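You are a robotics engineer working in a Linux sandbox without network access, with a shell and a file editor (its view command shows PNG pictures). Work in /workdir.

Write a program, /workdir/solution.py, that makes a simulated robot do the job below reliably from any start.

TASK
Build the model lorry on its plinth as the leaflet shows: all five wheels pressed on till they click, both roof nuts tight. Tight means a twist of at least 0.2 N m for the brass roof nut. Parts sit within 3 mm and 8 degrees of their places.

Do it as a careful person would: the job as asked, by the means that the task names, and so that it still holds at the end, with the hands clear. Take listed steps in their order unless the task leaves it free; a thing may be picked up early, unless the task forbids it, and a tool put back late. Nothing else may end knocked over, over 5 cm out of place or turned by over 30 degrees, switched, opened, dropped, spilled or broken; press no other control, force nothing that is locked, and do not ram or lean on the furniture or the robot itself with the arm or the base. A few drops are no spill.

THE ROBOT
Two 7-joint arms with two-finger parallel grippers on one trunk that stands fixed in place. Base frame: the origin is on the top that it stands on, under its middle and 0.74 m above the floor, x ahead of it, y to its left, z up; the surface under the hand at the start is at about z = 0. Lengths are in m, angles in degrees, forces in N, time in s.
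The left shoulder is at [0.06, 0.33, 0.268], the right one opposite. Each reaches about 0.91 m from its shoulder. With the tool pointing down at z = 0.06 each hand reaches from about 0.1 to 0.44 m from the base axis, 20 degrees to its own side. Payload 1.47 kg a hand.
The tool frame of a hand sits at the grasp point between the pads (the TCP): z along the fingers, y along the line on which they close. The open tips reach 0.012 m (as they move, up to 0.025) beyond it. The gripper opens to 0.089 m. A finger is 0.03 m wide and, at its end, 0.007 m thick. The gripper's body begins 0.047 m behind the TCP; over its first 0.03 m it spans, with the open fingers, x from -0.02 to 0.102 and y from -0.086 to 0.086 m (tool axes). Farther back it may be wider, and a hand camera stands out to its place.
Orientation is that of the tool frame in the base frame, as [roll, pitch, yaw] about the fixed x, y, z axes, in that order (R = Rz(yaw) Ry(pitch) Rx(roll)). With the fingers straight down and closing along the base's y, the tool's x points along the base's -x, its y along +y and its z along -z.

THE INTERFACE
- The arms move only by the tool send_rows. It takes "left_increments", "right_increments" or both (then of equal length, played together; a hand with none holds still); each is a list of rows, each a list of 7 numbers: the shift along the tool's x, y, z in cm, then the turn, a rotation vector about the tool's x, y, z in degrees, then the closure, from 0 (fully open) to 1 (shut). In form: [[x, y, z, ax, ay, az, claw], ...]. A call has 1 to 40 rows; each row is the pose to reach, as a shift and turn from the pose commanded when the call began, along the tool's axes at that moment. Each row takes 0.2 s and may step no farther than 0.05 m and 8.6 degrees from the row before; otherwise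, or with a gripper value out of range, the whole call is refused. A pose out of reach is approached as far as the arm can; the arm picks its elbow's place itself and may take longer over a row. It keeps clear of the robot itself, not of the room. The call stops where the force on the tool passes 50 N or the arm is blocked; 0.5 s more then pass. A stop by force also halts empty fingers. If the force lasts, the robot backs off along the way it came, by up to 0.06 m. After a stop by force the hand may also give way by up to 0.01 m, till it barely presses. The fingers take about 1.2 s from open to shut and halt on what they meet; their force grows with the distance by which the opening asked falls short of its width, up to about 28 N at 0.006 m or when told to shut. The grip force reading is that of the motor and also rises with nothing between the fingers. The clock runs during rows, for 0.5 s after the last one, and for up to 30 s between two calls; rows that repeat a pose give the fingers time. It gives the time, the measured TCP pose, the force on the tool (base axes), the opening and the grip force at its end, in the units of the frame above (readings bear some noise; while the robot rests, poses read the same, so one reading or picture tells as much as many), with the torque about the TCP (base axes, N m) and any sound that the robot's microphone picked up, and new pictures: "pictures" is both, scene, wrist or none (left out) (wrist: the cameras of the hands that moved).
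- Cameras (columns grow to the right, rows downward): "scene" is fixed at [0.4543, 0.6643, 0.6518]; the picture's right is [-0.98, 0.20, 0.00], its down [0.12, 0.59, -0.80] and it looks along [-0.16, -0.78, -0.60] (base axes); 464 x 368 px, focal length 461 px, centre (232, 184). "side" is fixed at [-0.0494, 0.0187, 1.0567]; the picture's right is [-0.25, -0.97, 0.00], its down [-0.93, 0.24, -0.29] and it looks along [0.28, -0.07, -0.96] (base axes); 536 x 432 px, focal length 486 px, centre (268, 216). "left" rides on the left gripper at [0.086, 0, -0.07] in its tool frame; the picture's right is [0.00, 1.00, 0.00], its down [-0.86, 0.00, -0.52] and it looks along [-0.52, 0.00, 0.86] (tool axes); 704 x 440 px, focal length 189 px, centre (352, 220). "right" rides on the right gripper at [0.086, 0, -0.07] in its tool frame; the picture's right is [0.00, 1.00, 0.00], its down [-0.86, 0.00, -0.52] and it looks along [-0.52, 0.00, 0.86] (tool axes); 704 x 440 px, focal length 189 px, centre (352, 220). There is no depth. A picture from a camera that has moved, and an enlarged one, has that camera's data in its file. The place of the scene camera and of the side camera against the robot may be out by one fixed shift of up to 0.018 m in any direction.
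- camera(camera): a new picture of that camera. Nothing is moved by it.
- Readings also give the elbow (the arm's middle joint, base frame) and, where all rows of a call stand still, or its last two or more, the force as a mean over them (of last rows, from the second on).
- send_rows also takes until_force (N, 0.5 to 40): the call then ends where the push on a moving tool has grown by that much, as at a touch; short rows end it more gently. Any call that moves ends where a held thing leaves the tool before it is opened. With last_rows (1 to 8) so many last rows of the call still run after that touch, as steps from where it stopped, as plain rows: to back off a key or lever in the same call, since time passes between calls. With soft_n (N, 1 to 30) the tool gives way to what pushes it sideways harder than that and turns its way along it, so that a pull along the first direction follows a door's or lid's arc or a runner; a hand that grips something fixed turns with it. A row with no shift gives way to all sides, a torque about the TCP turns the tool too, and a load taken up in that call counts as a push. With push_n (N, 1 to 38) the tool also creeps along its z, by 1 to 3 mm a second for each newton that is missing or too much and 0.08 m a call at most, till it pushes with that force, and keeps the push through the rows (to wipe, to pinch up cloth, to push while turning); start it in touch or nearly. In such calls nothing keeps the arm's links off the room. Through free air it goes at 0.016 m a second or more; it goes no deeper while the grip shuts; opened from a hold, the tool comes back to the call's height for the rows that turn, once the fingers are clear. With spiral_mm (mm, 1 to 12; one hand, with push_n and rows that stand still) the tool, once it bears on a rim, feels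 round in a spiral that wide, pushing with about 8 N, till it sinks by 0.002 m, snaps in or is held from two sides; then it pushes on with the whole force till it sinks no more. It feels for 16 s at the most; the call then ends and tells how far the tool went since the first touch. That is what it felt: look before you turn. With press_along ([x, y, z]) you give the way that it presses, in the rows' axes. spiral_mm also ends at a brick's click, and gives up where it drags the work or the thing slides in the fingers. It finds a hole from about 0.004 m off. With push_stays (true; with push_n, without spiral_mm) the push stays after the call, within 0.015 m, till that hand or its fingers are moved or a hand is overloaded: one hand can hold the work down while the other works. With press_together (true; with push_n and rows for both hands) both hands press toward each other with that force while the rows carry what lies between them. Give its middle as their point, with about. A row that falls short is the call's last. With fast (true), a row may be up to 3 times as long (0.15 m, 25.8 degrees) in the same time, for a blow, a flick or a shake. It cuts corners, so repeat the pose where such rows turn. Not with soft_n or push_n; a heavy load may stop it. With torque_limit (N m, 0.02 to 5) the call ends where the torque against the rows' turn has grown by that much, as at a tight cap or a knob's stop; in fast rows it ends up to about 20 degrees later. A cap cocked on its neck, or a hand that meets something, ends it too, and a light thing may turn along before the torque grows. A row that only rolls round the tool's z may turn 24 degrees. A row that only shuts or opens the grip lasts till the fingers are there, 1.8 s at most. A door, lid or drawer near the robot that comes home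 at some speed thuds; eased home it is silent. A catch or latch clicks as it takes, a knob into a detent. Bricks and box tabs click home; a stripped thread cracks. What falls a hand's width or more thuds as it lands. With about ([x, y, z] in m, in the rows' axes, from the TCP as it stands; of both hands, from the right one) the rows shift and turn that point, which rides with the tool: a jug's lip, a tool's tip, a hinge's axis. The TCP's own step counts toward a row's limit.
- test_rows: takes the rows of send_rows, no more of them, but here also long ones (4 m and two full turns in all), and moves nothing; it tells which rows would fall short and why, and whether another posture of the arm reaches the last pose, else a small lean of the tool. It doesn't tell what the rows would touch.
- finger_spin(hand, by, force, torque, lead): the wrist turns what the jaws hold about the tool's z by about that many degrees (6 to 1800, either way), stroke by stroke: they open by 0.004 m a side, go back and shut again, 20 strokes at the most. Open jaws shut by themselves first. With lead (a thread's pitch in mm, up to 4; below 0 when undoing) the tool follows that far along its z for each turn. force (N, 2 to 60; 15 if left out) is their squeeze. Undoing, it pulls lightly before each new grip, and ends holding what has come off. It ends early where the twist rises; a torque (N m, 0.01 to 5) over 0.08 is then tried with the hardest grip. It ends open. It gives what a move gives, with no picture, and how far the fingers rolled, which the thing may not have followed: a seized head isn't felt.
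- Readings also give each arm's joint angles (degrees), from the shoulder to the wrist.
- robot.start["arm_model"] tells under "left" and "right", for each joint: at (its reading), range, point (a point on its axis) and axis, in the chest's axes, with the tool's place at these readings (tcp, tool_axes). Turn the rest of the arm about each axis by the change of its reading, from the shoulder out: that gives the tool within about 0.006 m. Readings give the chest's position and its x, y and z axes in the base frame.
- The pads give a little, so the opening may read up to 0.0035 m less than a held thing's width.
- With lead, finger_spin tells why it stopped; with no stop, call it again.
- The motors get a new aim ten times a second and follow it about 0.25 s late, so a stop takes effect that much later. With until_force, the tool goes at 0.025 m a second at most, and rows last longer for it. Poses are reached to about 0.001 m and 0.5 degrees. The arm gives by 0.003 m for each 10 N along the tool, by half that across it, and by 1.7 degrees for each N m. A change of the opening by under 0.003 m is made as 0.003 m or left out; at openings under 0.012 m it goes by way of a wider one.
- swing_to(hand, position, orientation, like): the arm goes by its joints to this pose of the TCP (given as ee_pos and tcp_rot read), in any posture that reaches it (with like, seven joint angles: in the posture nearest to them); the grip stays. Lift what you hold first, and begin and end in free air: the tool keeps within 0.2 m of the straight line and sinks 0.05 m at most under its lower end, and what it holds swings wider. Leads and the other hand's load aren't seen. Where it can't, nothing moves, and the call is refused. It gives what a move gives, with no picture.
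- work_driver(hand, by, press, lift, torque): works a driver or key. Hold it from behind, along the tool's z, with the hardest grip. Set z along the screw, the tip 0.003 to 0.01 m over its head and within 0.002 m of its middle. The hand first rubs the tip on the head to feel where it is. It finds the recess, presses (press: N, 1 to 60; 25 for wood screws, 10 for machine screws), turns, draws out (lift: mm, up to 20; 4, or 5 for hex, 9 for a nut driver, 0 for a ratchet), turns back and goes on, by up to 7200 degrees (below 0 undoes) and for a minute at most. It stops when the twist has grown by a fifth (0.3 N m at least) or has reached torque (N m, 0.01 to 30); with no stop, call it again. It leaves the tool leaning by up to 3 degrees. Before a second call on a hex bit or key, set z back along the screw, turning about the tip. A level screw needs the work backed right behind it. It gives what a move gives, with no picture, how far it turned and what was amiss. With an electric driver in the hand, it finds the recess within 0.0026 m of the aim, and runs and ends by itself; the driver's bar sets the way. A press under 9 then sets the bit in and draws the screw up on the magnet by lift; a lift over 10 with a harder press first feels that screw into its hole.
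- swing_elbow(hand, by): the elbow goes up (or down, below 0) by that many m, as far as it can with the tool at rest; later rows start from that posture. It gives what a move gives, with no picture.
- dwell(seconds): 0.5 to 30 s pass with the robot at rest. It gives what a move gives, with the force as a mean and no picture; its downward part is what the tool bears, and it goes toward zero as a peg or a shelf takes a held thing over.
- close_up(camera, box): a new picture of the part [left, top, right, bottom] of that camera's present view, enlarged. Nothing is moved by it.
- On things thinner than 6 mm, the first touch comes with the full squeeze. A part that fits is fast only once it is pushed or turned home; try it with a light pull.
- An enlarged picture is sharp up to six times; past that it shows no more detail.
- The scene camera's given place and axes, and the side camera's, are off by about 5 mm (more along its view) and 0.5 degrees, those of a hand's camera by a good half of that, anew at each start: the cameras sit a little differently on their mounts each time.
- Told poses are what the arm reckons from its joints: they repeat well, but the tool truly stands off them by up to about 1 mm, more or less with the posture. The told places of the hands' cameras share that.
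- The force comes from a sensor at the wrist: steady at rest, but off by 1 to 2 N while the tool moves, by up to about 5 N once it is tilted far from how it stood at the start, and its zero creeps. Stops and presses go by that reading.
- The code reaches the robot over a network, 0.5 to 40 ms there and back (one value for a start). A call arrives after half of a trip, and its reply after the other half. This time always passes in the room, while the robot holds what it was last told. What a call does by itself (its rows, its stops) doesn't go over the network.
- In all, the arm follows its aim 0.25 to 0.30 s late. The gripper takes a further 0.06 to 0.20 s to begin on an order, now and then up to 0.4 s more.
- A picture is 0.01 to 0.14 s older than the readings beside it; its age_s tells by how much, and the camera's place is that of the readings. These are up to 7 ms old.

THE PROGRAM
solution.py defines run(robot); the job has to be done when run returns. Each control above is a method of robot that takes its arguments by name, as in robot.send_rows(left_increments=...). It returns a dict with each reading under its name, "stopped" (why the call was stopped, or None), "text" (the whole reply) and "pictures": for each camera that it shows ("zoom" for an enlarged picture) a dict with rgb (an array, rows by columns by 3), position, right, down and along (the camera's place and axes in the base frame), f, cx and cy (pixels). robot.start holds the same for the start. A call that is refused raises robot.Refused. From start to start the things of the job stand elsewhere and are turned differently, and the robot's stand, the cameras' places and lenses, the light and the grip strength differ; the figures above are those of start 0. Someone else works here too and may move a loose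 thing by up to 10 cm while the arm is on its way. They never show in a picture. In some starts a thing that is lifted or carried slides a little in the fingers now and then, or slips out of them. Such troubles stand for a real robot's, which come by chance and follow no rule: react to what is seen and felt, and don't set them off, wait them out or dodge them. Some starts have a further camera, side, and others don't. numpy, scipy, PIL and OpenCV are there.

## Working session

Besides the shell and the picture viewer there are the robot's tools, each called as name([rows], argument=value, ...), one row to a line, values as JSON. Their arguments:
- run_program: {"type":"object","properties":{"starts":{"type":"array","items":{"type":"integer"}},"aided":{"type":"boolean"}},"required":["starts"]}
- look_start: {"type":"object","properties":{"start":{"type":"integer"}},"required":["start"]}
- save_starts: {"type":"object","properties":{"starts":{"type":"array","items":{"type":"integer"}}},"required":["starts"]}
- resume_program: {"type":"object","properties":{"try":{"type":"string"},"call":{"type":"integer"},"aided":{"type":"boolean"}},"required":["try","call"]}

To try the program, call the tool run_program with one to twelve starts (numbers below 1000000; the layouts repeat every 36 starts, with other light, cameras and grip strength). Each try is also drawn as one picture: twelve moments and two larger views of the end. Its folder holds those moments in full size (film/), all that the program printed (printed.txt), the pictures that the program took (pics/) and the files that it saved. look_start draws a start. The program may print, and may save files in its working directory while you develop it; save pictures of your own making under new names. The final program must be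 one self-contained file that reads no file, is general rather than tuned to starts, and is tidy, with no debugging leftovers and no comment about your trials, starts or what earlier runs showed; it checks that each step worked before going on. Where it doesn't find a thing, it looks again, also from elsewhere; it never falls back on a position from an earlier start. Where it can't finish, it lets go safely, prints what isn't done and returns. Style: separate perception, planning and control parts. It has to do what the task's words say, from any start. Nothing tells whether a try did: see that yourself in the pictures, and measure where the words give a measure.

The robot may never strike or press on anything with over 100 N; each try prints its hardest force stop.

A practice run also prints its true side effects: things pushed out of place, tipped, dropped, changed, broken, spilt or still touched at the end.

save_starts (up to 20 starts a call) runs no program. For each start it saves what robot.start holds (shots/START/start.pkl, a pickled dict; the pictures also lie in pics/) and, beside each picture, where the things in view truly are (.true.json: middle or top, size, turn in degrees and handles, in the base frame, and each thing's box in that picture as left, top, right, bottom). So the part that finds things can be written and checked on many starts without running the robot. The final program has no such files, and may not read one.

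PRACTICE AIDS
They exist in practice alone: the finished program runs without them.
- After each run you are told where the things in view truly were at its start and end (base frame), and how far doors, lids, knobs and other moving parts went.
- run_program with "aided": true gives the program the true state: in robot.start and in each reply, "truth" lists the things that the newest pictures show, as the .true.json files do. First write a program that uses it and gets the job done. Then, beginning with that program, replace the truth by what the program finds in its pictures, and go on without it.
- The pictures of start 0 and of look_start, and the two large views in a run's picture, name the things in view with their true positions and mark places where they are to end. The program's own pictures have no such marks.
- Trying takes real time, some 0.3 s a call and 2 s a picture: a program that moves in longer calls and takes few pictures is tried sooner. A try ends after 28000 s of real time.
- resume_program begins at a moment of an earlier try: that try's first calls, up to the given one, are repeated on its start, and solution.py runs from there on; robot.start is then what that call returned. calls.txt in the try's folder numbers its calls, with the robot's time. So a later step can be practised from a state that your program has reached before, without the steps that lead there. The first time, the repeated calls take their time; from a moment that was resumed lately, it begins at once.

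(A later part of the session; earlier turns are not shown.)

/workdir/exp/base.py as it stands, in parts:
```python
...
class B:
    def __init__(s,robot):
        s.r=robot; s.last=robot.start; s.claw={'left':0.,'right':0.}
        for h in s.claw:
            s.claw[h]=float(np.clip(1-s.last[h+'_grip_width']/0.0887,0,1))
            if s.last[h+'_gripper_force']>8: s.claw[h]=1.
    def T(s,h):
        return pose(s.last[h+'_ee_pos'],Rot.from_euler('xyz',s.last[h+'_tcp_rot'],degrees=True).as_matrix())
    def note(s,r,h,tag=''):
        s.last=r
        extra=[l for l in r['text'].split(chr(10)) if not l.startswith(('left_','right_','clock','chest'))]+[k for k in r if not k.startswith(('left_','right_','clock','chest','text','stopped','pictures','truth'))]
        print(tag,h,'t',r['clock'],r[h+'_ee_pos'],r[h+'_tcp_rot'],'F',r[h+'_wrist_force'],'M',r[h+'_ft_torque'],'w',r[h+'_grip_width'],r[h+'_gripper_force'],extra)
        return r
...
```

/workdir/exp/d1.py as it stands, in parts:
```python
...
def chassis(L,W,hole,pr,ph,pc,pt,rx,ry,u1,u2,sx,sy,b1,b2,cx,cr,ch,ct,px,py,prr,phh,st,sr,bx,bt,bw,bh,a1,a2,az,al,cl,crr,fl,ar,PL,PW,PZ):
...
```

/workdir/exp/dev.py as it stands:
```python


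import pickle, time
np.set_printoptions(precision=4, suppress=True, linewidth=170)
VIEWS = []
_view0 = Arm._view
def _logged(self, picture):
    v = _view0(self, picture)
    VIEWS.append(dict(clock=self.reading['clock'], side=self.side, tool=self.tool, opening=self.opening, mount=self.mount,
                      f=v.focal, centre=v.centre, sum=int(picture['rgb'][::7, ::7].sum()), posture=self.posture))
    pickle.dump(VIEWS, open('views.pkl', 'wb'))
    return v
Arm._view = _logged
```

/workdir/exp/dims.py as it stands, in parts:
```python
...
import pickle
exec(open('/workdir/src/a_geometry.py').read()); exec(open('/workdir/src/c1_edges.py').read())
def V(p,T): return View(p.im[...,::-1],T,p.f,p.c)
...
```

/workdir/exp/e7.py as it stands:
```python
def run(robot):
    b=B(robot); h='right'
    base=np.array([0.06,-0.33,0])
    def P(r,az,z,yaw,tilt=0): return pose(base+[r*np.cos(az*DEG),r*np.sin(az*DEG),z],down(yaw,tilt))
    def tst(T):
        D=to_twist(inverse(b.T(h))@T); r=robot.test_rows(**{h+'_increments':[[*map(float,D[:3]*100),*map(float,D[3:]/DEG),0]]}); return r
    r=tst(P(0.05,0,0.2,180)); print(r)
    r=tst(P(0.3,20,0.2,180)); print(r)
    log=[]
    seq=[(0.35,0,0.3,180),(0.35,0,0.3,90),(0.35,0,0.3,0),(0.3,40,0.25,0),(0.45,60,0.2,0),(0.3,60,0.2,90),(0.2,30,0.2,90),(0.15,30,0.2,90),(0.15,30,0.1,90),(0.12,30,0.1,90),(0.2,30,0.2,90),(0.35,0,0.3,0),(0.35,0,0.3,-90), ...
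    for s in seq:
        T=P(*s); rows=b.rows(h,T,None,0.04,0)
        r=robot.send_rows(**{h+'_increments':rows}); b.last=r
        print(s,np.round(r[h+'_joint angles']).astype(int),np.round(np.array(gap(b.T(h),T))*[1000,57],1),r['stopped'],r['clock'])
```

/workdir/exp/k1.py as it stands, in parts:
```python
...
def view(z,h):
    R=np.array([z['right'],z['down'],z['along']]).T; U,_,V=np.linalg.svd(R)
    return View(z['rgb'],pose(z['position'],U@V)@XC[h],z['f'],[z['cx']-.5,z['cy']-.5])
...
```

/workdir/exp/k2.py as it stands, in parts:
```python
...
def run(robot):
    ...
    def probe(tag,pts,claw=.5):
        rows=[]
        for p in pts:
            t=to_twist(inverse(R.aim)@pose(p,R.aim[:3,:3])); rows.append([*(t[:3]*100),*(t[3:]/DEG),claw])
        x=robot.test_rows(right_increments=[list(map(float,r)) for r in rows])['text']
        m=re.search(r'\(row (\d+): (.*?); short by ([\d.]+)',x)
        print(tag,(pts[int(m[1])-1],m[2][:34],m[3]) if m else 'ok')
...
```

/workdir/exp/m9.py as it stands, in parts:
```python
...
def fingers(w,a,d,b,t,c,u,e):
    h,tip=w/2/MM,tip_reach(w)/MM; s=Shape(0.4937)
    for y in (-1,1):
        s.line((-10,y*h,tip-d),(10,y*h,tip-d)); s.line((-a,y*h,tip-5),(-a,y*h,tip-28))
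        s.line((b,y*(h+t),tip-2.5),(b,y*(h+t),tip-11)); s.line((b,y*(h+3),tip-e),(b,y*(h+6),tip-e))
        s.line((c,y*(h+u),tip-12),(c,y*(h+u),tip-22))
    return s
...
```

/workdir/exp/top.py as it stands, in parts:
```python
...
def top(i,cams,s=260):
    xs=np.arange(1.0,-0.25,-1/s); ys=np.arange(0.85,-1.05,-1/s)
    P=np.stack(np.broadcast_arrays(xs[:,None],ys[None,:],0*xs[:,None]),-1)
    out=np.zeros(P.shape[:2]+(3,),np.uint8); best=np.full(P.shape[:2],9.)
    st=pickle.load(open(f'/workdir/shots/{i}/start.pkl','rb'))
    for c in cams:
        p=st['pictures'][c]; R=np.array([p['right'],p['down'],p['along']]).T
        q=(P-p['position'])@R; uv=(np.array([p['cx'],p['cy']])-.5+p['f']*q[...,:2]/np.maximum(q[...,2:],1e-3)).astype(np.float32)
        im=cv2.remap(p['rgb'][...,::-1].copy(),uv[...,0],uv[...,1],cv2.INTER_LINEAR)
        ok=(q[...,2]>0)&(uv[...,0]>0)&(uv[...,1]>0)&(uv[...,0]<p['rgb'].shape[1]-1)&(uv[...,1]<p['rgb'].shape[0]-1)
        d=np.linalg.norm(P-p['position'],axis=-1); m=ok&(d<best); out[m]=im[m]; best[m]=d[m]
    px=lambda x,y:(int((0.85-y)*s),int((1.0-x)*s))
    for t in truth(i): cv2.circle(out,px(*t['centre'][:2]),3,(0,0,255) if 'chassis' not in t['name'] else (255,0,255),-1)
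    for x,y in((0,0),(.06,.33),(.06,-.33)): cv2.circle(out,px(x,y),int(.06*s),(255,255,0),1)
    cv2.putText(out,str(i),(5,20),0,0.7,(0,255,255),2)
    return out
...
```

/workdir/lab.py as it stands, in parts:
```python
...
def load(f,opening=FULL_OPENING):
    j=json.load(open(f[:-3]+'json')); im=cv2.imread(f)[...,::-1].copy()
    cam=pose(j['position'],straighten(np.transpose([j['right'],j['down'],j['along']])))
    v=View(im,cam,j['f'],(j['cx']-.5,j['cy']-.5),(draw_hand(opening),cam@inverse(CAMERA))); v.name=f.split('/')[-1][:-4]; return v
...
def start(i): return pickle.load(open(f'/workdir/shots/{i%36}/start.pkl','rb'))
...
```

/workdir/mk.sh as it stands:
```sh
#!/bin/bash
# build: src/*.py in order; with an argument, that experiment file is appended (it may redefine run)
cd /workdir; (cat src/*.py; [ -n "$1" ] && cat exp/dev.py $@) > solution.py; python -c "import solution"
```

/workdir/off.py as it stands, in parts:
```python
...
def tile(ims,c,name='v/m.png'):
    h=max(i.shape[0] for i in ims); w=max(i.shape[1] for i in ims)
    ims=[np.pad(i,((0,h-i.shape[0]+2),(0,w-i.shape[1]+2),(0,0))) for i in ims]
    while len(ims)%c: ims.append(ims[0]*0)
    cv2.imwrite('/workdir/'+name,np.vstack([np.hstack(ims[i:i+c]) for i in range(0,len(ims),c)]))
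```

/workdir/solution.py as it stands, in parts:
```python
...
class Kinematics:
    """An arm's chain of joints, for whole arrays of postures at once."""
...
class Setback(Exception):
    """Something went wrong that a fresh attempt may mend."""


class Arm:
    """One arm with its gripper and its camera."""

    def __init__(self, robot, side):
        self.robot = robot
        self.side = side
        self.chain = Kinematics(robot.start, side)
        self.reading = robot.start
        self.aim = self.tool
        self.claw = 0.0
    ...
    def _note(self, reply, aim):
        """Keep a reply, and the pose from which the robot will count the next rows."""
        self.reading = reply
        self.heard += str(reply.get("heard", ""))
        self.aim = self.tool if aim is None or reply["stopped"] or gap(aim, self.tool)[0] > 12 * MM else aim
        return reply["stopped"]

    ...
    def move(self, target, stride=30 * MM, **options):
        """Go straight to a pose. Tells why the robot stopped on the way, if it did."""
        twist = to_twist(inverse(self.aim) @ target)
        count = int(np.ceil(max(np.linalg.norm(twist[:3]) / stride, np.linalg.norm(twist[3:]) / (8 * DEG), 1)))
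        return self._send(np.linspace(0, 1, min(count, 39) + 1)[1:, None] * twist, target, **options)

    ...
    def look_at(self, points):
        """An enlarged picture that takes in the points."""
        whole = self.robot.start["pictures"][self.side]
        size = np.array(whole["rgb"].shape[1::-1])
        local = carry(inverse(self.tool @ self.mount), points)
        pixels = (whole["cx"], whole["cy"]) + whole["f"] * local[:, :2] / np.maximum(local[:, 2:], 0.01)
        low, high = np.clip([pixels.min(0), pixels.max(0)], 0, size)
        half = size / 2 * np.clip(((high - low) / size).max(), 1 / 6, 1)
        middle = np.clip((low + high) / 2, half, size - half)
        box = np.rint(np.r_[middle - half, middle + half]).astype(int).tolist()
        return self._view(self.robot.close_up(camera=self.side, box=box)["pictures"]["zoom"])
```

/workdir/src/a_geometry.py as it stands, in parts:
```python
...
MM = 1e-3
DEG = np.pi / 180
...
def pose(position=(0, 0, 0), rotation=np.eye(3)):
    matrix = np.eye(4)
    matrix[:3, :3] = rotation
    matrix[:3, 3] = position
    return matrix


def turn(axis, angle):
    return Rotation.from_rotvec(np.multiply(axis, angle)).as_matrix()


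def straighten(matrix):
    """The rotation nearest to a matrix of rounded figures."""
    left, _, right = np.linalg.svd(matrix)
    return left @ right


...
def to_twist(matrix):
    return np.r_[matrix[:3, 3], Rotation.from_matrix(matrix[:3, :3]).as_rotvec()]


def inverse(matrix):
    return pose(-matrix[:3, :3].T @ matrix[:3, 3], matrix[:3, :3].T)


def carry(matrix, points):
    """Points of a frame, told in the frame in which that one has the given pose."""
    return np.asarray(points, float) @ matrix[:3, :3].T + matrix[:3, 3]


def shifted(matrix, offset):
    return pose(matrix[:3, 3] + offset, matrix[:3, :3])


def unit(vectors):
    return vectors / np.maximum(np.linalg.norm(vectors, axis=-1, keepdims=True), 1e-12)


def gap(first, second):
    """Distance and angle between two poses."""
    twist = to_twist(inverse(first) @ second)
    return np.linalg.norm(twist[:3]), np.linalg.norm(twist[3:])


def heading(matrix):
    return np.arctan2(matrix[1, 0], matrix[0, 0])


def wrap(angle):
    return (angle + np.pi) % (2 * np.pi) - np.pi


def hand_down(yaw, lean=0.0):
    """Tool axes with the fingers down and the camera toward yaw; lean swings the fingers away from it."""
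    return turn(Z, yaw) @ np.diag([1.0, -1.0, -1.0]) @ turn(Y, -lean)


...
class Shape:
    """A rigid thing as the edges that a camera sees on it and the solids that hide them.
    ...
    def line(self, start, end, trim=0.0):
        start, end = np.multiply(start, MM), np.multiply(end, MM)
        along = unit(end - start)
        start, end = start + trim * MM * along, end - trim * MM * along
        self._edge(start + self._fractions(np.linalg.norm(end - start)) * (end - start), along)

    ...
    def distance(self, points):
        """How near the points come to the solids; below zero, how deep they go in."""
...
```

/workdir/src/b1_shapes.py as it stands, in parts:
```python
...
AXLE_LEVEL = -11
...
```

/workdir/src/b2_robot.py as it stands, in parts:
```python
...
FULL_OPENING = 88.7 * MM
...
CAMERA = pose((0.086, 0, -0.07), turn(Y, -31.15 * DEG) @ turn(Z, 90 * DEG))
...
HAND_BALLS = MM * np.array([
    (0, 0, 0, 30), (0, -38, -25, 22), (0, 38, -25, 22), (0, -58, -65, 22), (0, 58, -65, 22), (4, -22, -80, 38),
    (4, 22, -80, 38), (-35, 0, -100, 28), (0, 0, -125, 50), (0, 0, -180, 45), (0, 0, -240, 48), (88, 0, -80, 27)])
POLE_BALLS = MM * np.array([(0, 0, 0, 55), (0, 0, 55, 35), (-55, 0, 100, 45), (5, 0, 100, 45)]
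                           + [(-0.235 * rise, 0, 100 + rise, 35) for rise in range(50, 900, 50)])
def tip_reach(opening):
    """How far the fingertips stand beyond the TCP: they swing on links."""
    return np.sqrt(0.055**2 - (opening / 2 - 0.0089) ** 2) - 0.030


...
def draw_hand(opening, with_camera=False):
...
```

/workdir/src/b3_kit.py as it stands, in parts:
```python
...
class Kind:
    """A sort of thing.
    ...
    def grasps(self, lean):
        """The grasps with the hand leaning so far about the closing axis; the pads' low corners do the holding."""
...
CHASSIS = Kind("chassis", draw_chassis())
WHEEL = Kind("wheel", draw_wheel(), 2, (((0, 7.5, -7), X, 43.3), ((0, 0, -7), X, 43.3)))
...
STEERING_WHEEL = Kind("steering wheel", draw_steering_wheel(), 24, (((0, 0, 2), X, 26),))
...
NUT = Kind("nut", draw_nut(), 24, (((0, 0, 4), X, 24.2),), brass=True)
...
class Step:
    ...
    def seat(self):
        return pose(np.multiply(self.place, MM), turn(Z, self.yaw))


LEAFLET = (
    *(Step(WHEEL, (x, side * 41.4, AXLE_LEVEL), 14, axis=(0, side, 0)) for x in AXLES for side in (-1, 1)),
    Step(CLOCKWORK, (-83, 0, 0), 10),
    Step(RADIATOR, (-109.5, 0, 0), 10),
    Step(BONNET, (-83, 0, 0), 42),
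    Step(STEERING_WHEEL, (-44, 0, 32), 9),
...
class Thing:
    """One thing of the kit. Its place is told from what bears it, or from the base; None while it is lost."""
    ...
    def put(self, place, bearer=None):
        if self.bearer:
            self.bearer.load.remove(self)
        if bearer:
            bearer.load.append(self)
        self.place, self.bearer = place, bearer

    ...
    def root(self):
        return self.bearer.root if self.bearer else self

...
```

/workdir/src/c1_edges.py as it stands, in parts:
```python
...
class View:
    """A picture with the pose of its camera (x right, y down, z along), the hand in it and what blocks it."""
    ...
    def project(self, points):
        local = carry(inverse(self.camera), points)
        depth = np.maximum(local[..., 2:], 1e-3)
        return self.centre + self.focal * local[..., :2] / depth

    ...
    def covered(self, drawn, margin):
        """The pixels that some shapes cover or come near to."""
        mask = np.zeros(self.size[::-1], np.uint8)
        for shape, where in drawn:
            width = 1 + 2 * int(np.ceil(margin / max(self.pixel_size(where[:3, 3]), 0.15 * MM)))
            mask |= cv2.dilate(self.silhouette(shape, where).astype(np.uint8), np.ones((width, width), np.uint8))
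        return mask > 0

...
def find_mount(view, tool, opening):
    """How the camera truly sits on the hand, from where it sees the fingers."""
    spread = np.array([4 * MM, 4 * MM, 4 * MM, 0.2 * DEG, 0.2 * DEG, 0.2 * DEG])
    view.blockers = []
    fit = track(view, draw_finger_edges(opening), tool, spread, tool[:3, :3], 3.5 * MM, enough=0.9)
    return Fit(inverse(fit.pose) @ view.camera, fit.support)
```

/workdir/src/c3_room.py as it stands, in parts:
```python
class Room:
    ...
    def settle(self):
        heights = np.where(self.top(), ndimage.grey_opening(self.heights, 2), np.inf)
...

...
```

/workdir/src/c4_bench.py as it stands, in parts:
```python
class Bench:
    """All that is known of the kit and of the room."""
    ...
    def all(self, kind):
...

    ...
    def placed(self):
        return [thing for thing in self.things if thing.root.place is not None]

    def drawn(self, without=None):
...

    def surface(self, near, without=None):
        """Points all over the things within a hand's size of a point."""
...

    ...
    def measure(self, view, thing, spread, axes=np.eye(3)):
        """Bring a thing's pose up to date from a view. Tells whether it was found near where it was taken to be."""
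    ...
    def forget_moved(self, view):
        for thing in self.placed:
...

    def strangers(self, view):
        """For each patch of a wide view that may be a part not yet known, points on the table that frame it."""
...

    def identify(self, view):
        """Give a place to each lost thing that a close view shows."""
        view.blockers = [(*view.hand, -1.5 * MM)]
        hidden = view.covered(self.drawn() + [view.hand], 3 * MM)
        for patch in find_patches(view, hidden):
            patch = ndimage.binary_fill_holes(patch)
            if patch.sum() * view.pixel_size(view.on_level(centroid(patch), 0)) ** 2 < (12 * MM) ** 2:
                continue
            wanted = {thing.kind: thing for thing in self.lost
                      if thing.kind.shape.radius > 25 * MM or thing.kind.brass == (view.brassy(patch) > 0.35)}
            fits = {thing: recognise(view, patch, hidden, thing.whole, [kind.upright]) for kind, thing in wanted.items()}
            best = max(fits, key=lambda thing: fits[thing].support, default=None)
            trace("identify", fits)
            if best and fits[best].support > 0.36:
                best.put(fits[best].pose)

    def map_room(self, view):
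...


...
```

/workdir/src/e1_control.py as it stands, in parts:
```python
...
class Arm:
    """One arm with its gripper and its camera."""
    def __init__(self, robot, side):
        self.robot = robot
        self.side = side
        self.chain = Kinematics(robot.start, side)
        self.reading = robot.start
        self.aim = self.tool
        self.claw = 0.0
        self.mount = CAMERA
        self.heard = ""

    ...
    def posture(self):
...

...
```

```bash
cd /workdir && cat > src/d1_kinematics.py <<'EOF'


# ======================================================================================
# Planning
# ======================================================================================

TRAVEL_LEVEL = 0.21
LOOKOUT_LEVEL = 0.34
FLIGHT_FLOOR = 0.15


class Chain:
    """An arm's chain of joints, for whole arrays of postures at once."""

    # Ways to hold the arm, each a typical posture and the joint that stays as it is there.
    # With the wrist turned over, the hand gets nearer to the arm's own foot.
    STYLES = (((0, -10, 0, 115, 0, 75, 0), 2), ((0, -10, 0, 135, 163, -50, 0), 4), ((0, -10, 0, 135, -163, -50, 0), 4))
    TUCKED = np.array([0, -28, 0, 122, 0, 86, 0]) * DEG
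    PARKED = np.array([0, -30, 0, 80, 0, 60, 0]) * DEG
    STRETCHED_ELBOW = 30 * DEG

    def __init__(self, start, side):
        model = start["arm_model"][side]
        chest = np.array(start["chest position"])
        self.zero = np.array(model["at"]) * DEG
        self.limits = np.array(model["range"]).T * DEG
        self.limits[0, 3] = self.STRETCHED_ELBOW
        self.points = np.array(model["point"]) + chest
        self.axes = unit(np.array(model["axis"]))
        self.tool = pose(np.array(model["tcp"]) + chest, straighten(np.transpose(model["tool_axes"])))
        self.foot = self.points[0] * [1, 1, 0]
        self.column = np.array([(*self.foot[:2], level, radius) for level, radius in (
            (0, 0.066), (0.04, 0.056), (0.08, 0.056), (0.12, 0.056), (0.17, 0.062), (0.22, 0.075), (0.28, 0.085))])

    def forward(self, postures):
        """The tool's poses, and the points and axes of the joints."""
        rotations, shifts = np.tile(np.eye(3), (len(postures), 1, 1)), np.zeros((len(postures), 3))
        points, axes = [], []
        for point, axis, angles in zip(self.points, self.axes, (postures - self.zero).T[..., None, None]):
            points.append(rotations @ point + shifts)
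            axes.append(rotations @ axis)
            cross = np.cross(np.eye(3), axis)
            rotations = rotations @ (np.eye(3) + np.sin(angles) * cross + (1 - np.cos(angles)) * (cross @ cross))
            shifts = points[-1] - rotations @ point
        frames = np.tile(np.eye(4), (len(postures), 1, 1))
        frames[:, :3, :3], frames[:, :3, 3] = rotations, shifts
        return frames @ self.tool, np.stack(points, 1), np.stack(axes, 1)

    def solve(self, tools, style=STYLES[0]):
        """Postures in one style for tool poses, and how far each keeps from the joints' limits."""
        tools = np.asarray(tools)
        postures = np.tile(np.multiply(style[0], DEG), (len(tools), 1))
        seeds = self.forward(postures)[0]
        have, want = (where[:, :2, 3] - self.foot[:2] for where in (seeds, tools))
        postures[:, 0] = wrap(np.arctan2(want[:, 1], want[:, 0]) - np.arctan2(have[:, 1], have[:, 0]))
        seeds, _, axes = self.forward(postures)
        roll = Rotation.from_matrix(tools[:, :3, :3] @ seeds[:, :3, :3].transpose(0, 2, 1)).as_rotvec()
        postures[:, 6] = (roll * axes[:, 6]).sum(1)
        free = np.arange(7) != style[1]
        for _ in range(25):
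            reached, points, axes = self.forward(postures)
            turns = Rotation.from_matrix(tools[:, :3, :3] @ reached[:, :3, :3].transpose(0, 2, 1)).as_rotvec()
            misses = np.c_[tools[:, :3, 3] - reached[:, :3, 3], turns]
            if np.abs(misses).max() < 1e-5:
                break
            slopes = np.concatenate([np.cross(axes, reached[:, None, :3, 3] - points), axes], 2)[:, free]
            steps = np.linalg.solve(slopes @ slopes.transpose(0, 2, 1) + 1e-5 * np.eye(6), slopes @ misses[..., None])
            postures[:, free] += steps[..., 0] / np.maximum(1, np.abs(steps).max(1) / 0.35)
        postures[:, 6] = wrap(postures[:, 6])
        room = np.minimum(postures - self.limits[0], self.limits[1] - postures).min(1)
        return postures, np.where(np.abs(misses).max(1) < 1e-4, room, -np.inf)

    def tucked(self, posture):
        """The hand drawn in and up on its present bearing, with the wrist straight and its roll kept."""
        x, y, _ = self.forward(posture[None])[0][0, :3, 3] - self.foot
        return np.r_[np.arctan2(y, x), self.TUCKED[1:6], posture[6]]

    def balls(self, postures):
        """Balls that cover the moving arm: their centres for each posture, their radii, and how many lie inboard."""
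        tools, points, axes = self.forward(postures)
        upper = [points[:, 0] + share * (points[:, 2] - points[:, 0]) for share in (0.35, 0.7)] + [points[:, 3]]
        fore = [points[:, 4] - back * axes[:, 4] for back in (0.28, 0.21, 0.14, 0.07, 0)]
        hand = HAND_BALLS[:, :3] @ tools[:, :3, :3].transpose(0, 2, 1) + tools[:, None, :3, 3]
        radii = np.r_[0.07, 0.06, 0.08, 0.055, 0.05, 0.045, 0.045, 0.05, HAND_BALLS[:, 3]]
        return np.concatenate([np.stack(upper + fore, 1), hand], 1), radii, 6
EOF
cat > src/d2_planner.py <<'EOF'


@dataclass
class Stand:
    """An arm's way to a tool pose: straight down from a posture at travel level."""
    arm: "Arm"
    tool: np.ndarray
    above: np.ndarray
    merit: float


def overhead(tool, level=TRAVEL_LEVEL):
    return shifted(tool, max(level - tool[2, 3], 0) * Z)


class Planner:
    """Chooses arms, grasps, postures and routes that keep clear of everything known."""

    LEANS = np.array([0, -15, 15, -30, 30, -42, 42]) * DEG
    JOINT_ROOM = 6 * DEG
    CLEARANCE = 4 * MM
    FINGER_PLAY = 5 * MM
    RELEASE_PLAY = 3 * MM

    def __init__(self, bench, arms):
        self.bench = bench
        self.arms = arms

    def clearance(self, arm, postures, other_posture=Chain.PARKED):
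        """How far the arm keeps, in each posture, from the room and from the rest of the robot."""
        other = next(each for each in self.arms if each is not arm).chain
        centres, radii, inboard = arm.chain.balls(postures)
        other_centres, other_radii, _ = other.balls(other_posture[None])
        body = np.vstack([POLE_BALLS, other.column, np.c_[other_centres[0], other_radii]])
        gaps = self.bench.room.clearance(centres) - radii
        for balls, first in ((body, 0), (arm.chain.column, inboard)):
            apart = np.linalg.norm(centres[:, first:, None] - balls[:, :3], axis=-1) - balls[:, 3]
            gaps[:, first:] = np.minimum(gaps[:, first:], apart.min(-1) - radii[first:])
        return gaps.min(1)

    def stands(self, arm, tools):
        """The ways in which an arm can come down to any of some tool poses, the best first."""
        found = []
        tools = [tool for tool in tools if np.linalg.norm((tool[:3, 3] - arm.chain.foot)[:2]) < 0.92]
        for index, style in enumerate(Chain.STYLES):
            if not tools:
                break
            postures, room = arm.chain.solve(np.array([(tool, overhead(tool)) for tool in tools]).reshape(-1, 4, 4), style)
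            low, high = postures[::2], postures[1::2]
            room = room.reshape(-1, 2).min(1) - np.pi * (np.abs(low - high)[:, 6] > np.pi / 2)
            clearance = np.min([self.clearance(arm, each) for each in (low, (low + high) / 2, high)], 0)
            merit = np.minimum(room / (25 * DEG), 1) + np.minimum(clearance / 0.04, 1) - 0.5 * (index > 0)
            good = (room > self.JOINT_ROOM) & (clearance > self.CLEARANCE)
            found += [Stand(arm, tools[each], high[each], merit[each]) for each in np.flatnonzero(good)]
            tools = [tool for tool, done in zip(tools, good)
                     if not done and np.linalg.norm((tool[:3, 3] - arm.chain.foot)[:2]) < 0.3]
        return sorted(found, key=lambda stand: -stand.merit + 0.03 * abs(stand.above[6] - arm.posture[6]))

    @staticmethod
    def hand_fits(tool, openings, points):
        """Whether the hand, at each of some openings, stays off the table and off some points."""
        for opening in openings:
            hand = draw_hand(round(opening, 4), with_camera=True)
            if carry(tool, hand.corners)[:, 2].min() < 1.5 * MM or hand.distance(carry(inverse(tool), points)) < 1.2 * MM:
                return False
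        return True

    def hand_stand(self, arm, tools, openings, points):
        """The best stand at any of some tool poses at which the fingers have room as well."""
        return next((stand for stand in self.stands(arm, tools) if self.hand_fits(stand.tool, openings, points)), None)

    def picking(self, arm, part, grasp):
        tools = [part.pose @ twin @ grasp.tool for twin in part.kind.twins]
        openings = grasp.width, max(grasp.width + 2 * self.FINGER_PLAY, 13 * MM)
        return self.hand_stand(arm, tools, openings, self.bench.surface(part.middle, without=part))

    def placing(self, arm, part, grasp, seat):
        tools = [seat @ twin @ grasp.tool for twin in part.kind.twins]
        openings = grasp.width, max(grasp.width + 2 * self.RELEASE_PLAY, 13 * MM)
        return self.hand_stand(arm, tools, openings, self.bench.surface(seat[:3, 3], without=part))

    def transfer(self, part, seat, arms):
        """A grasp, and a stand to take a part with it, such that the same hand can set it down on a seat."""
        for lean in self.LEANS[:1] if part.kind is NUT else self.LEANS:
            options = []
            for rank, arm in enumerate(arms):
                for order, grasp in enumerate(part.kind.grasps(lean)):
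                    on_part = draw_hand(grasp.width + MM).distance(carry(inverse(grasp.tool), part.kind.shape.surface))
                    pick = on_part > -0.1 * MM and self.picking(arm, part, grasp)
                    place = pick and self.placing(arm, part, grasp, seat)
                    if place:
                        options.append((min(pick.merit, place.merit) - 0.5 * rank - 0.3 * (order // 2), grasp, pick))
            if options:
                return max(options, key=lambda option: option[0])[1:]
        return None

    def lookouts(self, spot, arms):
        """Postures from which a hand's camera has a spot of the table and its surroundings in view."""
        for arm in sorted(arms, key=lambda arm: abs(np.linalg.norm(spot - arm.chain.foot) - 0.35)):
            x, y, _ = spot - arm.chain.foot
            bearing = np.arctan2(y, x)
            position = arm.chain.foot + np.clip(np.hypot(x, y), 0.24, 0.55) * turn(Z, bearing) @ X + LOOKOUT_LEVEL * Z
            sign = -1 if arm.posture[6] > 0 else 1
            yaws = bearing + sign * np.array([90, 0, -90]) * DEG
            for stand in self.stands(arm, [pose(position, hand_down(yaw)) for yaw in yaws]):
                yield stand

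    def routes(self, arm, goal):
        """Chains of postures that lead an arm to a goal through free air, the shortest first."""
        def ways_out(posture):
            tool, tucked = arm.chain.forward(posture[None])[0][0], arm.chain.tucked(posture)
            lifted, room = arm.chain.solve([overhead(tool, LOOKOUT_LEVEL)])
            ways = [[], [tucked], [np.r_[tucked[:6], 0]]]
            return ways + ([[lifted[0]], [lifted[0], tucked]] if room[0] > 0 else [])

        other = next(each for each in self.arms if each is not arm)
        chains = [np.array([arm.posture, *out, *back[::-1], goal])
                  for out, back in itertools.product(ways_out(arm.posture), ways_out(goal))]
        for chain in sorted(chains, key=lambda chain: (np.abs(np.diff(chain, axis=0)).max(1) + 0.3).sum()):
            path = np.vstack([np.linspace(first, last, 4 + int(np.abs(last - first).max() / (4 * DEG)))
                              for first, last in zip(chain, chain[1:])])
            centres, radii, _ = arm.chain.balls(path)
            lowest = (centres[..., 2] - radii).min(1)
            clearance = self.clearance(arm, path, other.posture)
            if (clearance.min() > min(0.02, clearance[0] - 2 * MM, clearance[-1] - 2 * MM)
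                    and lowest.min() > min(FLIGHT_FLOOR + 0.02, lowest[0] - 5 * MM, lowest[-1] - 5 * MM)):
                yield [leg for first, last in zip(chain, chain[1:]) for leg in self._legs(arm, first, last)]

    def _legs(self, arm, first, last):
        """A move by the joints, cut into pieces in which the tool keeps near to a straight line."""
        places = arm.chain.forward(np.linspace(first, last, 9))[0][:, :3, 3]
        if np.linalg.norm(places - np.linspace(places[0], places[-1], 9), axis=1).max() < 0.12:
            return [last]
        return self._legs(arm, first, (first + last) / 2) + self._legs(arm, (first + last) / 2, last)
EOF
python - <<'EOF'
s=open('/workdir/src/e1_control.py').read()
s=s.replace("Kinematics(","Chain(")
open('/workdir/src/e1_control.py','w').write(s)
EOF
./mk.sh; cat > exp/m12.py <<'EOF'
from lab import *
class R: start=start(9)
arms=[Arm(R,s) for s in ('left','right')]; P=Planner(Bench(),arms); a=arms[1]
def show(tag,T,st):
    q,room=a.chain.solve([T],Chain.STYLES[st]); print(tag,round(room[0]/DEG,0),round(P.clearance(a,q)[0]*1000,0))
for yaw,lean,st,r in ((0,30,0,.086),(0,15,0,.109),(160,-30,0,.125),(45,30,0,.13),(90,30,0,.163),(90,-30,0,.174),(20,0,2,.15),(90,30,2,.163),(45,15,2,.128),(60,0,2,.16),(100,0,2,.17),(170,0,2,.18)):
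    show((yaw,lean,st,r),pose(a.chain.foot+[r,0,.035],hand_down(yaw*DEG,lean*DEG)),st)
for yaw,st,r in ((90,0,.158),(60,2,.16),(100,2,.15),(170,2,.19)): show((yaw,st,r),pose(a.chain.foot+[r,0,.2],hand_down(yaw*DEG)),st)
for yaw,p in ((0,[.072,0,.03]),(90,[.118,0,.03]),(-90,[.118,0,.03]),(0,[.03,-.109,.03]),(0,[.155,.235,.03])): show((yaw,p),pose(p,hand_down(yaw*DEG)),0)
print(a.chain.forward(Chain.TUCKED[None])[0][0])
EOF
python -m exp.m12
```

```text
(0, 30, 0, 0.086) 2.0 -3.0
(0, 15, 0, 0.109) -6.0 -44.0
(160, -30, 0, 0.125) 1.0 5.0
(45, 30, 0, 0.13) 7.0 25.0
(90, 30, 0, 0.163) 1.0 -3.0
(90, -30, 0, 0.174) 3.0 7.0
(20, 0, 2, 0.15) 12.0 17.0
(90, 30, 2, 0.163) 12.0 32.0
(45, 15, 2, 0.128) 12.0 34.0
(60, 0, 2, 0.16) 12.0 27.0
(100, 0, 2, 0.17) 12.0 37.0
(170, 0, 2, 0.18) 12.0 12.0
(90, 0, 0.158) 12.0 -6.0
(60, 2, 0.16) 12.0 8.0
(100, 2, 0.15) 12.0 -12.0
(170, 2, 0.19) 12.0 -8.0
(0, [0.072, 0, 0.03]) 23.0 -29.0
(90, [0.118, 0, 0.03]) 24.0 -12.0
(-90, [0.118, 0, 0.03]) 5.0 -12.0
(0, [0.03, -0.109, 0.03]) 3.0 -10.0
(0, [0.155, 0.235, 0.03]) 73.0 2.0
[[ 1.      0.0001 -0.0002  0.392 ]
 [ 0.0001 -1.     -0.     -0.33  ]
 [-0.0002  0.     -1.      0.358 ]
 [ 0.      0.      0.      1.    ]]
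```

```bash
cd /workdir && sed -i 's/(0, 0.066), (0.04, 0.056), (0.08, 0.056), (0.12, 0.056), (0.17, 0.062), (0.22, 0.075), (0.28, 0.085))/(0, 0.066), (0.04, 0.06), (0.08, 0.06), (0.12, 0.062), (0.17, 0.072), (0.22, 0.085), (0.28, 0.092))/' src/d1_kinematics.py && cat > src/e1_control.py <<'EOF'


# ======================================================================================
# Control
# ======================================================================================

class Setback(Exception):
    """Something went wrong that a fresh attempt may mend."""


class Arm:
    """One arm with its gripper and its camera."""

    def __init__(self, robot, side):
        self.robot = robot
        self.side = side
        self.chain = Chain(robot.start, side)
        self.whole_picture = robot.start["pictures"][side]
        self.reading = robot.start
        self.aim = self.tool
        self.claw = 0.0
        self.mount = CAMERA
        self.calibrated = False
        self.clicked = False
        self.palm = Thing(Kind("hand", Shape()))
        self.palm.put(self.tool)

    @property
    def tool(self):
        axes = Rotation.from_euler("xyz", self.reading[self.side + "_tcp_rot"], degrees=True).as_matrix()
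        return pose(self.reading[self.side + "_ee_pos"], axes)

    @property
    def posture(self):
        return np.array(self.reading[self.side + "_joint angles"]) * DEG

    @property
    def opening(self):
        return self.reading[self.side + "_grip_width"]

    @property
    def force(self):
        return np.array(self.reading[self.side + "_wrist_force"])

    @property
    def torque(self):
        return np.array(self.reading[self.side + "_ft_torque"])

    @property
    def held(self):
        return self.palm.load[0] if self.palm.load else None

    def _note(self, reply, aim):
        """Keep a reply, and the pose from which the robot will count the next rows."""
        self.reading = reply
        self.palm.put(self.tool)
        self.clicked |= "snap" in str(reply.get("heard"))
        self.aim = self.tool if aim is None or reply["stopped"] or gap(aim, self.tool)[0] > 12 * MM else aim
        return reply["stopped"]

    def _send(self, twists, aim, **options):
        rows = [[*map(float, twist[:3] * 100), *map(float, twist[3:] / DEG), self.claw] for twist in twists]
        return self._note(self.robot.send_rows(**{self.side + "_increments": rows}, **options), aim)

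    def move(self, target, stride=30 * MM, **options):
        """Go straight to a pose. Tells why the robot stopped on the way, if it did."""
        twist = to_twist(inverse(self.aim) @ target)
        count = int(np.ceil(max(np.linalg.norm(twist[:3]) / stride, np.linalg.norm(twist[3:]) / (8 * DEG), 1)))
        return self._send(np.linspace(0, 1, min(count, 39) + 1)[1:, None] * twist, target, **options)

    def stay(self, rows, **options):
        return self._send(np.zeros((rows, 6)), self.aim, **options)

    def swing(self, posture):
        target = self.chain.forward(posture[None])[0][0]
        angles = Rotation.from_matrix(target[:3, :3]).as_euler("xyz", degrees=True)
        reply = self.robot.swing_to(hand=self.side, position=target[:3, 3].tolist(), orientation=angles.tolist(),
                                    like=(posture / DEG).tolist())
        return self._note(reply, target)

    def spin(self, angle, **options):
        self._note(self.robot.finger_spin(hand=self.side, by=float(angle / DEG), **options), None)
        return self.reading

    def grip(self, opening):
        self.claw = float(np.clip(1 - opening / FULL_OPENING, 0, 1))
        self.stay(2)

    def _view(self, picture):
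        return View(picture["rgb"], self.tool @ self.mount, picture["f"], (picture["cx"] - 0.5, picture["cy"] - 0.5),
                    (draw_hand(round(self.opening, 4)), self.tool))

    def look(self):
        return self._view(self.robot.camera(camera=self.side)["pictures"][self.side])

    def look_at(self, points):
        """An enlarged picture that takes in the points."""
        whole = self.whole_picture
        size = np.array(whole["rgb"].shape[1::-1])
        local = carry(inverse(self.tool @ self.mount), points)
        pixels = (whole["cx"], whole["cy"]) + whole["f"] * local[:, :2] / np.maximum(local[:, 2:], 0.01)
        low, high = np.clip([pixels.min(0), pixels.max(0)], 0, size)
        half = size / 2 * np.clip(((high - low) / size).max(), 1 / 6, 1)
        middle = np.clip((low + high) / 2, half, size - half)
        box = np.rint(np.r_[middle - half, middle + half]).astype(int).tolist()
        return self._view(self.robot.close_up(camera=self.side, box=box)["pictures"]["zoom"])

    def calibrate(self):
        """Learn how the camera sits, from a close look at the empty fingers."""
        self.grip(50 * MM)
        tip = tip_reach(self.opening)
        view = self.look_at(carry(self.tool, cuboid((0, 0, tip - 0.018), (0.02, 0.039, 0.022))))
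        fit = find_mount(view, self.tool, self.opening)
        trace("mount", fit)
        if fit.support > 0.7:
            self.mount, self.calibrated = fit.pose, True
EOF
python - <<'EOF'
s=open('/workdir/src/a_geometry.py').read()
s=s.replace('''def gap(first''','''def cuboid(middle, half_size):
    return np.add(middle, np.multiply(list(itertools.product((-1, 1), repeat=3)), half_size))


def gap(first''')
open('/workdir/src/a_geometry.py','w').write(s)
EOF
cat > src/f1_job.py <<'EOF'


# ======================================================================================
# The job
# ======================================================================================

LOOSE = np.array([4 * MM, 4 * MM, 0.8 * MM, 0.4 * DEG, 0.4 * DEG, 5 * DEG])
IN_HAND = np.array([2.5 * MM, 0.4 * MM, 2 * MM, 1 * DEG, 2 * DEG, 1 * DEG])
SEATED = np.array([1.5 * MM, 1.5 * MM, 1.5 * MM, 2 * DEG, 2 * DEG, 3 * DEG])


class Builder:
    """Finds the kit and works through the leaflet."""

    SURVEY = ((0.3, 0.08), (0.3, -0.33), (0.5, -0.15), (0.25, -0.55), (0.5, -0.5), (0.16, -0.05), (0.5, 0.2))
    HOVER = 0.072
    TOUCH = 4.0

    def __init__(self, robot):
        self.robot = robot
        self.arms = [Arm(robot, side) for side in ("left", "right")]
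        self.bench = Bench()
        self.planner = Planner(self.bench, self.arms)
        self.chassis = self.bench.all(CHASSIS)[0]
        self.fitted = {}

    # ---- getting about

    def go(self, arm, target, **options):
        """A straight move that has to arrive."""
        stopped = arm.move(target, **options)
        if stopped or gap(arm.tool, target)[0] > 2.5 * MM:
            raise Setback(f"the {arm.side} hand did not arrive: {stopped}")

    def fly(self, arm, goal):
        """Rise to travel level, then swing to a posture."""
        if arm.tool[2, 3] < TRAVEL_LEVEL - 0.01:
            arm.move(overhead(arm.aim))
        for route in itertools.islice(self.planner.routes(arm, goal), 4):
            try:
                for posture in route:
                    if stopped := arm.swing(posture):
                        raise Setback(f"the {arm.side} arm was stopped: {stopped}")
                return
            except self.robot.Refused:
                trace("refused")
                if posture is not route[0]:
                    break
        raise Setback(f"no way for the {arm.side} arm")

    def park(self, arm):
        if np.abs(arm.posture - Chain.PARKED)[:6].max() > 15 * DEG:
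            self.fly(arm, np.r_[Chain.PARKED[:6], np.clip(arm.posture[6], -2.5, 2.5)])

    def travel(self, stand):
        """Bring an arm over its stand, with the other one out of the way."""
        self.arms.sort(key=lambda arm: arm is not stand.arm)
        self.park(self.arms[1])
        self.fly(stand.arm, stand.above)

    # ---- finding things

    def scan(self, stand):
        arm = stand.arm
        self.travel(stand)
        if not arm.calibrated and not arm.held:
            arm.calibrate()
        view = arm.look()
        self.bench.forget_moved(view)
        for frame in self.bench.strangers(view):
            if self.bench.lost and not self.bench.explains(view, frame.mean(0)):
                self.bench.identify(arm.look_at(frame))
        self.bench.map_room(view)

    def survey(self):
        for index, spot in enumerate(self.SURVEY):
            if index < 2 or self.bench.lost:
                for stand in list(itertools.islice(self.planner.lookouts(np.r_[spot, 0], self.arms), 3)):
                    self.scan(stand)
            if index:
                self.bench.room.settle()

    def frame(self, thing, margin=8 * MM):
        corners = carry(thing.pose, thing.kind.shape.corners)
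        return np.vstack([corners + offset for offset in cuboid((0, 0, 0), margin)])

    # ---- taking a part

    def fetch(self, part, step):
        plan = self.planner.transfer(part, self.bearer(step).pose @ step.seat, self.arms)
        if plan is None:
            raise Setback(f"no way to bring the {part.kind.name}")
        grasp, stand = plan
        arm, before = stand.arm, part.pose
        trace("plan", part, grasp, stand)
        self.travel(stand)
        arm.grip(max(grasp.width + 2 * Planner.FINGER_PLAY, 13 * MM))
        self.go(arm, overhead(stand.tool, self.HOVER + tip_reach(grasp.width)))
        if not self.bench.measure(arm.look_at(self.frame(part)), part, LOOSE):
            raise Setback(f"the {part.kind.name} is not there")
        tool = part.pose @ inverse(before) @ stand.tool
        tool = pose(np.r_[tool[:2, 3], stand.tool[2, 3]], turn(Z, heading(tool @ inverse(stand.tool))) @ stand.tool[:3, :3])
        self.go(arm, overhead(tool, arm.aim[2, 3]))
        self.go(arm, tool, until_force=self.TOUCH)
        arm.grip(0)
        trace("grip", arm, grasp)
        if not -4 * MM < arm.opening - grasp.width < 2 * MM:
            raise Setback(f"the fingers missed the {part.kind.name}")
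        part.put(inverse(grasp.tool), arm.palm)
        self.go(arm, shifted(arm.aim, 0.02 * Z), stride=7 * MM)
        return arm, grasp

    # ---- setting it in its place

    def bearer(self, step):
        return self.bench.all(step.bearer)[0]

    def sight(self, arm, step, part):
        """See the held part and its bearer in one picture."""
        bearer = self.bearer(step)
        seat = (bearer.pose @ step.seat)[:3, 3]
        view = arm.look_at(np.vstack([self.frame(part, 4 * MM), cuboid(seat, (0.035, 0.035, 0.005))]))
        if not self.bench.measure(view, part, IN_HAND, arm.tool[:3, :3]):
            raise Setback(f"the {part.kind.name} is not as it was in the hand")
        if not self.bench.measure(view, self.chassis, LOOSE):
            raise Setback("the chassis is not there")
        if bearer is not self.chassis and not self.bench.measure(view, bearer, SEATED):
            raise Setback(f"the {bearer.kind.name} is not there")

    def over_seat(self, step, part, out):
        """The tool pose that holds a part so far out from its seat, turned as little as can be."""
        seat = self.bearer(step).pose @ shifted(step.seat, np.multiply(step.axis, out))
        goal = min((seat @ twin for twin in part.kind.twins), key=lambda where: gap(where, part.pose)[1])
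        return goal @ inverse(part.place)

    def set_down(self, arm, part, grasp, step):
        stand = self.planner.placing(arm, part, grasp, self.bearer(step).pose @ step.seat)
        if stand is None:
            raise Setback(f"no way to set the {part.kind.name} in its place")
        self.travel(stand)
        self.sight(arm, step, part)
        entry = step.entry * MM
        self.go(arm, overhead(self.over_seat(step, part, entry + 7 * MM), arm.aim[2, 3]))
        self.go(arm, self.over_seat(step, part, entry + 7 * MM), stride=20 * MM)
        self.sight(arm, step, part)
        self.go(arm, self.over_seat(step, part, entry + 3 * MM))
        if step.kind is WHEEL:
            arm.move(self.over_seat(step, part, 5 * MM), stride=2.5 * MM, until_force=self.TOUCH)
            self.sight(arm, step, part)
        else:
            arm.move(self.over_seat(step, part, -2.5 * MM), stride=2 * MM, until_force=self.TOUCH)
        trace("inserted", arm, self.offset(step, part))
        if step.kind is STEERING_WHEEL:
            self.press(arm, step, part)
        if step.kind is NUT:
            self.screw(arm, step, part)
        self.release(arm, part, step)

    def offset(self, step, part):
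        """A part's shift and turn from its seat."""
        seat = self.bearer(step).pose @ step.seat
        return min((to_twist(inverse(seat) @ part.pose @ twin) for twin in part.kind.twins),
                   key=lambda twist: np.linalg.norm(twist[3:]))

    def release(self, arm, part, step):
        bearer = self.bearer(step)
        part.put(inverse(bearer.pose) @ part.pose, bearer)
        arm.grip(max(arm.opening + 2 * Planner.RELEASE_PLAY + MM, 13 * MM))
        self.go(arm, shifted(arm.aim, 0.045 * Z), stride=12 * MM)
        view = arm.look_at(self.frame(part, 25 * MM))
        self.bench.measure(view, self.chassis, LOOSE)
        self.bench.measure(view, part, SEATED)
        trace("released", arm, self.offset(step, part))

    def press(self, arm, step, part):
        arm.clicked = False
        for force in (12, 20, 28):
            if not arm.clicked:
                arm.move(self.over_seat(step, part, -12 * MM), stride=1 * MM, until_force=force)
                trace("pressed", arm, self.offset(step, part))

    def screw(self, arm, step, part):
        for _ in range(3):
            reply = arm.spin(1800 * DEG, lead=1.0, torque=0.3, force=15)
            trace("spun", arm, reply)

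    def squeeze(self, step, part):
        """Click a wheel home between the fingers, one on its hub and one behind the deck's pins."""
        side, tilt = step.axis[1], 21 * DEG
        tools = []
        for yaw in (0, np.pi):
            axes = turn(X, -side * tilt) @ hand_down(yaw)
            inward = turn(X, -side * tilt) @ (-side * Y)
            hub = np.array([step.place[0], side * 49, AXLE_LEVEL - 5.5]) * MM
            tools.append(self.chassis.pose @ pose(hub + 0.0285 * inward - tip_reach(0.056) * axes[:, 2], axes))
        stand = next((stand for arm in self.arms for stand in self.planner.stands(arm, tools)), None)
        if stand is None:
            raise Setback("no way to press the wheel")
        arm, on_chassis = stand.arm, inverse(self.chassis.pose) @ stand.tool
        self.travel(stand)
        arm.grip(0.076)
        self.go(arm, overhead(stand.tool, 0.135))
        self.bench.measure(arm.look_at(self.frame(part, 30 * MM)), self.chassis, LOOSE)
        self.go(arm, overhead(self.chassis.pose @ on_chassis, 0.11))
        self.go(arm, self.chassis.pose @ on_chassis, until_force=self.TOUCH)
        arm.clicked = False
        for _ in range(3):
            if not arm.clicked:
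                arm.grip(0)
                arm.stay(3)
                trace("squeezed", arm)
                arm.grip(0.07)
        part.put(step.seat, self.chassis)
        self.go(arm, shifted(arm.aim, 0.05 * Z), stride=12 * MM)
        view = arm.look_at(self.frame(part, 25 * MM))
        self.bench.measure(view, self.chassis, LOOSE)
        self.bench.measure(view, part, SEATED)
        trace("released", arm, self.offset(step, part))

    def carry_out(self, step):
        part = next(thing for thing in self.bench.all(step.kind) if thing not in self.fitted.values())
        arm, grasp = self.fetch(part, step)
        self.set_down(arm, part, grasp, step)
        if step.kind is WHEEL:
            self.squeeze(step, part)
        self.fitted[step] = part

    def build(self):
        if self.bench.lost:
            self.survey()
        for step in LEAFLET:
            if step not in self.fitted:
                trace("step", self, step)
                self.carry_out(step)
        for arm in self.arms:
            self.park(arm)


def run(robot):
    Builder(robot).build()
EOF
python - <<'EOF'
s=open('/workdir/src/c4_bench.py').read()
s=s.replace('''    def identify(self''','''    def explains(self, view, point):
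        """Whether a known thing covers the pixel of a point."""
        column, row = np.rint(view.project(point)).astype(int)
        return view.covered(self.drawn(), 2 * MM)[row, column]

    def identify(self''')
s=s.replace('''        return [thing for thing in self.things if thing.root.place is not None]''','''        return [thing for thing in self.things if thing.root.place is not None]''')
open('/workdir/src/c4_bench.py','w').write(s)
EOF
cat > exp/dev.py <<'EOF'


import pickle, time, os, glob
np.set_printoptions(precision=2, suppress=True, linewidth=170)
VIEWS, STATES, LOG, CALLS = [], {}, open('log.txt', 'w'), [0]
RESUME = None
def say(*a):
    print(CALLS[0], *a, file=LOG, flush=True)
_view0 = Arm._view
def _logged(self, picture):
    v = _view0(self, picture)
    VIEWS.append(dict(clock=self.reading['clock'], side=self.side, tool=self.tool, opening=self.opening, mount=self.mount, call=CALLS[0],
                      f=v.focal, centre=v.centre, sum=int(picture['rgb'][::7, ::7].sum()), posture=self.posture, state=snapshot(B[0], False) if B else None))
    pickle.dump(VIEWS, open('views.pkl', 'wb'))
    return v
Arm._view = _logged
B = []
def snapshot(b, full=True):
    T = b.bench.things + [a.palm for a in sorted(b.arms, key=lambda a: a.side)]
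    d = dict(things=[(t.place, T.index(t.bearer) if t.bearer else None) for t in T], fitted={LEAFLET.index(s): T.index(t) for s, t in b.fitted.items()})
    if full:
        d.update(heights=b.bench.room.heights.copy(), arms={a.side: dict(reading={k: v for k, v in a.reading.items() if k != 'pictures'}, aim=a.aim, claw=a.claw, mount=a.mount, calibrated=a.calibrated) for a in b.arms}, first=b.arms[0].side)
    return d
def restore(b, d):
    T = b.bench.things + [a.palm for a in sorted(b.arms, key=lambda a: a.side)]
    for t, (place, i) in zip(T, d['things']): t.put(place, None if i is None else T[i])
    b.fitted.update({LEAFLET[s]: T[t] for s, t in d['fitted'].items()})
    if 'heights' in d:
        b.bench.room.heights = d['heights'].copy(); b.bench.room.settle()
        for a in b.arms: a.__dict__.update(d['arms'][a.side])
        b.arms.sort(key=lambda a: a.side != d['first'])
def tw(t): return np.r_[t[:3] / MM, t[3:] / DEG].round(1)
def trace(tag, *a):
    if tag == 'measure': say('  measure', a[0].kind.name, 'support %.2f missing %.3f' % (a[1].support, a[2]), tw(np.r_[a[1].pose[:3, 3] - a[0].pose[:3, 3], to_twist(a[1].pose @ inverse(a[0].pose))[3:]]))
    elif tag == 'identify':
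        r = sorted(((round(float(f.support), 2), t.kind.name) for t, f in a[0].items()), reverse=True)[:2]
        if r and r[0][0] > .2: say('  identify', r)
    elif tag == 'mount': say('mount', tw(to_twist(inverse(CAMERA) @ a[0].pose)), round(a[0].support, 2))
    elif tag == 'plan': say('  plan', a[2].arm.side, 'w %.1f' % (a[1].width / MM), 'lean %.0f' % (np.arccos(-a[1].tool[2, 2]) / DEG), (a[2].above / DEG).round(), round(a[2].merit, 2))
    elif tag == 'grip': say('  grip %.1f (%.1f)' % (a[0].opening / MM, a[1].width / MM), a[0].reading[a[0].side + '_gripper_force'])
    elif tag in ('inserted', 'released', 'pressed'): say(' ', tag, tw(a[1]), 'F', a[0].force, a[0].reading['stopped'], a[0].clicked)
    elif tag == 'squeezed': say('  squeezed %.1f' % (a[0].opening / MM), a[0].clicked, a[0].force, a[0].reading[a[0].side + '_gripper_force'])
    elif tag == 'spun': say('  spun', a[0].tool[:3, 3] / MM, a[0].torque, a[1]['stopped'], a[1]['text'][:400])
    elif tag == 'step':
        say('STEP', LEAFLET.index(a[1]), a[1].kind.name, 'clock', a[0].arms[0].reading['clock'], 'real %.0f' % (time.time() - T0))
        STATES[CALLS[0]] = snapshot(a[0]); pickle.dump(STATES, open('states.pkl', 'wb'))
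    else: say(' ', tag, *a)
T0 = time.time()
class Counted:
    def __init__(self, robot, start): self._r = robot; self.start = start; self.Refused = robot.Refused
    def __getattr__(self, name):
        def call(**k):
            CALLS[0] += 1
            r = getattr(self._r, name)(**k)
            if r.get('heard') or (r.get('stopped') and 'until_force' not in k): say('   !', name, r.get('stopped'), r.get('heard'))
            return r
        return call
def run(robot):
    import traceback
    start = robot.start
    if RESUME:
        folder, call = RESUME; CALLS[0] = call
        start = pickle.load(open(glob.glob(f'/workdir/runs/{folder}/**/first.pkl', recursive=True)[0], 'rb'))
    pickle.dump(start, open('first.pkl', 'wb'))
    b = Builder(Counted(robot, start)); B.append(b)
    if RESUME: restore(b, pickle.load(open(glob.glob(f'/workdir/runs/{folder}/**/states.pkl', recursive=True)[0], 'rb'))[call])
    try: (main if 'main' in globals() else Builder.build)(b)
    except Exception:
        say(traceback.format_exc()); print(traceback.format_exc()[-300:])
    STATES['end'] = snapshot(b); pickle.dump(STATES, open('states.pkl', 'wb'))
    say('END real %.0f' % (time.time() - T0), 'fitted', len(b.fitted)); print('fitted', len(b.fitted))
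EOF
cat > exp/j1.py <<'EOF'
def main(b):
    b.survey(); say('lost',[t.kind.name for t in b.bench.lost])
    for t in b.bench.placed: say(t.kind.name,t.middle.round(4)*1000,round(heading(t.pose)/DEG,1))
    trace('step',b,LEAFLET[0])
EOF
./mk.sh exp/j1.py
```

```text
(no output)
```

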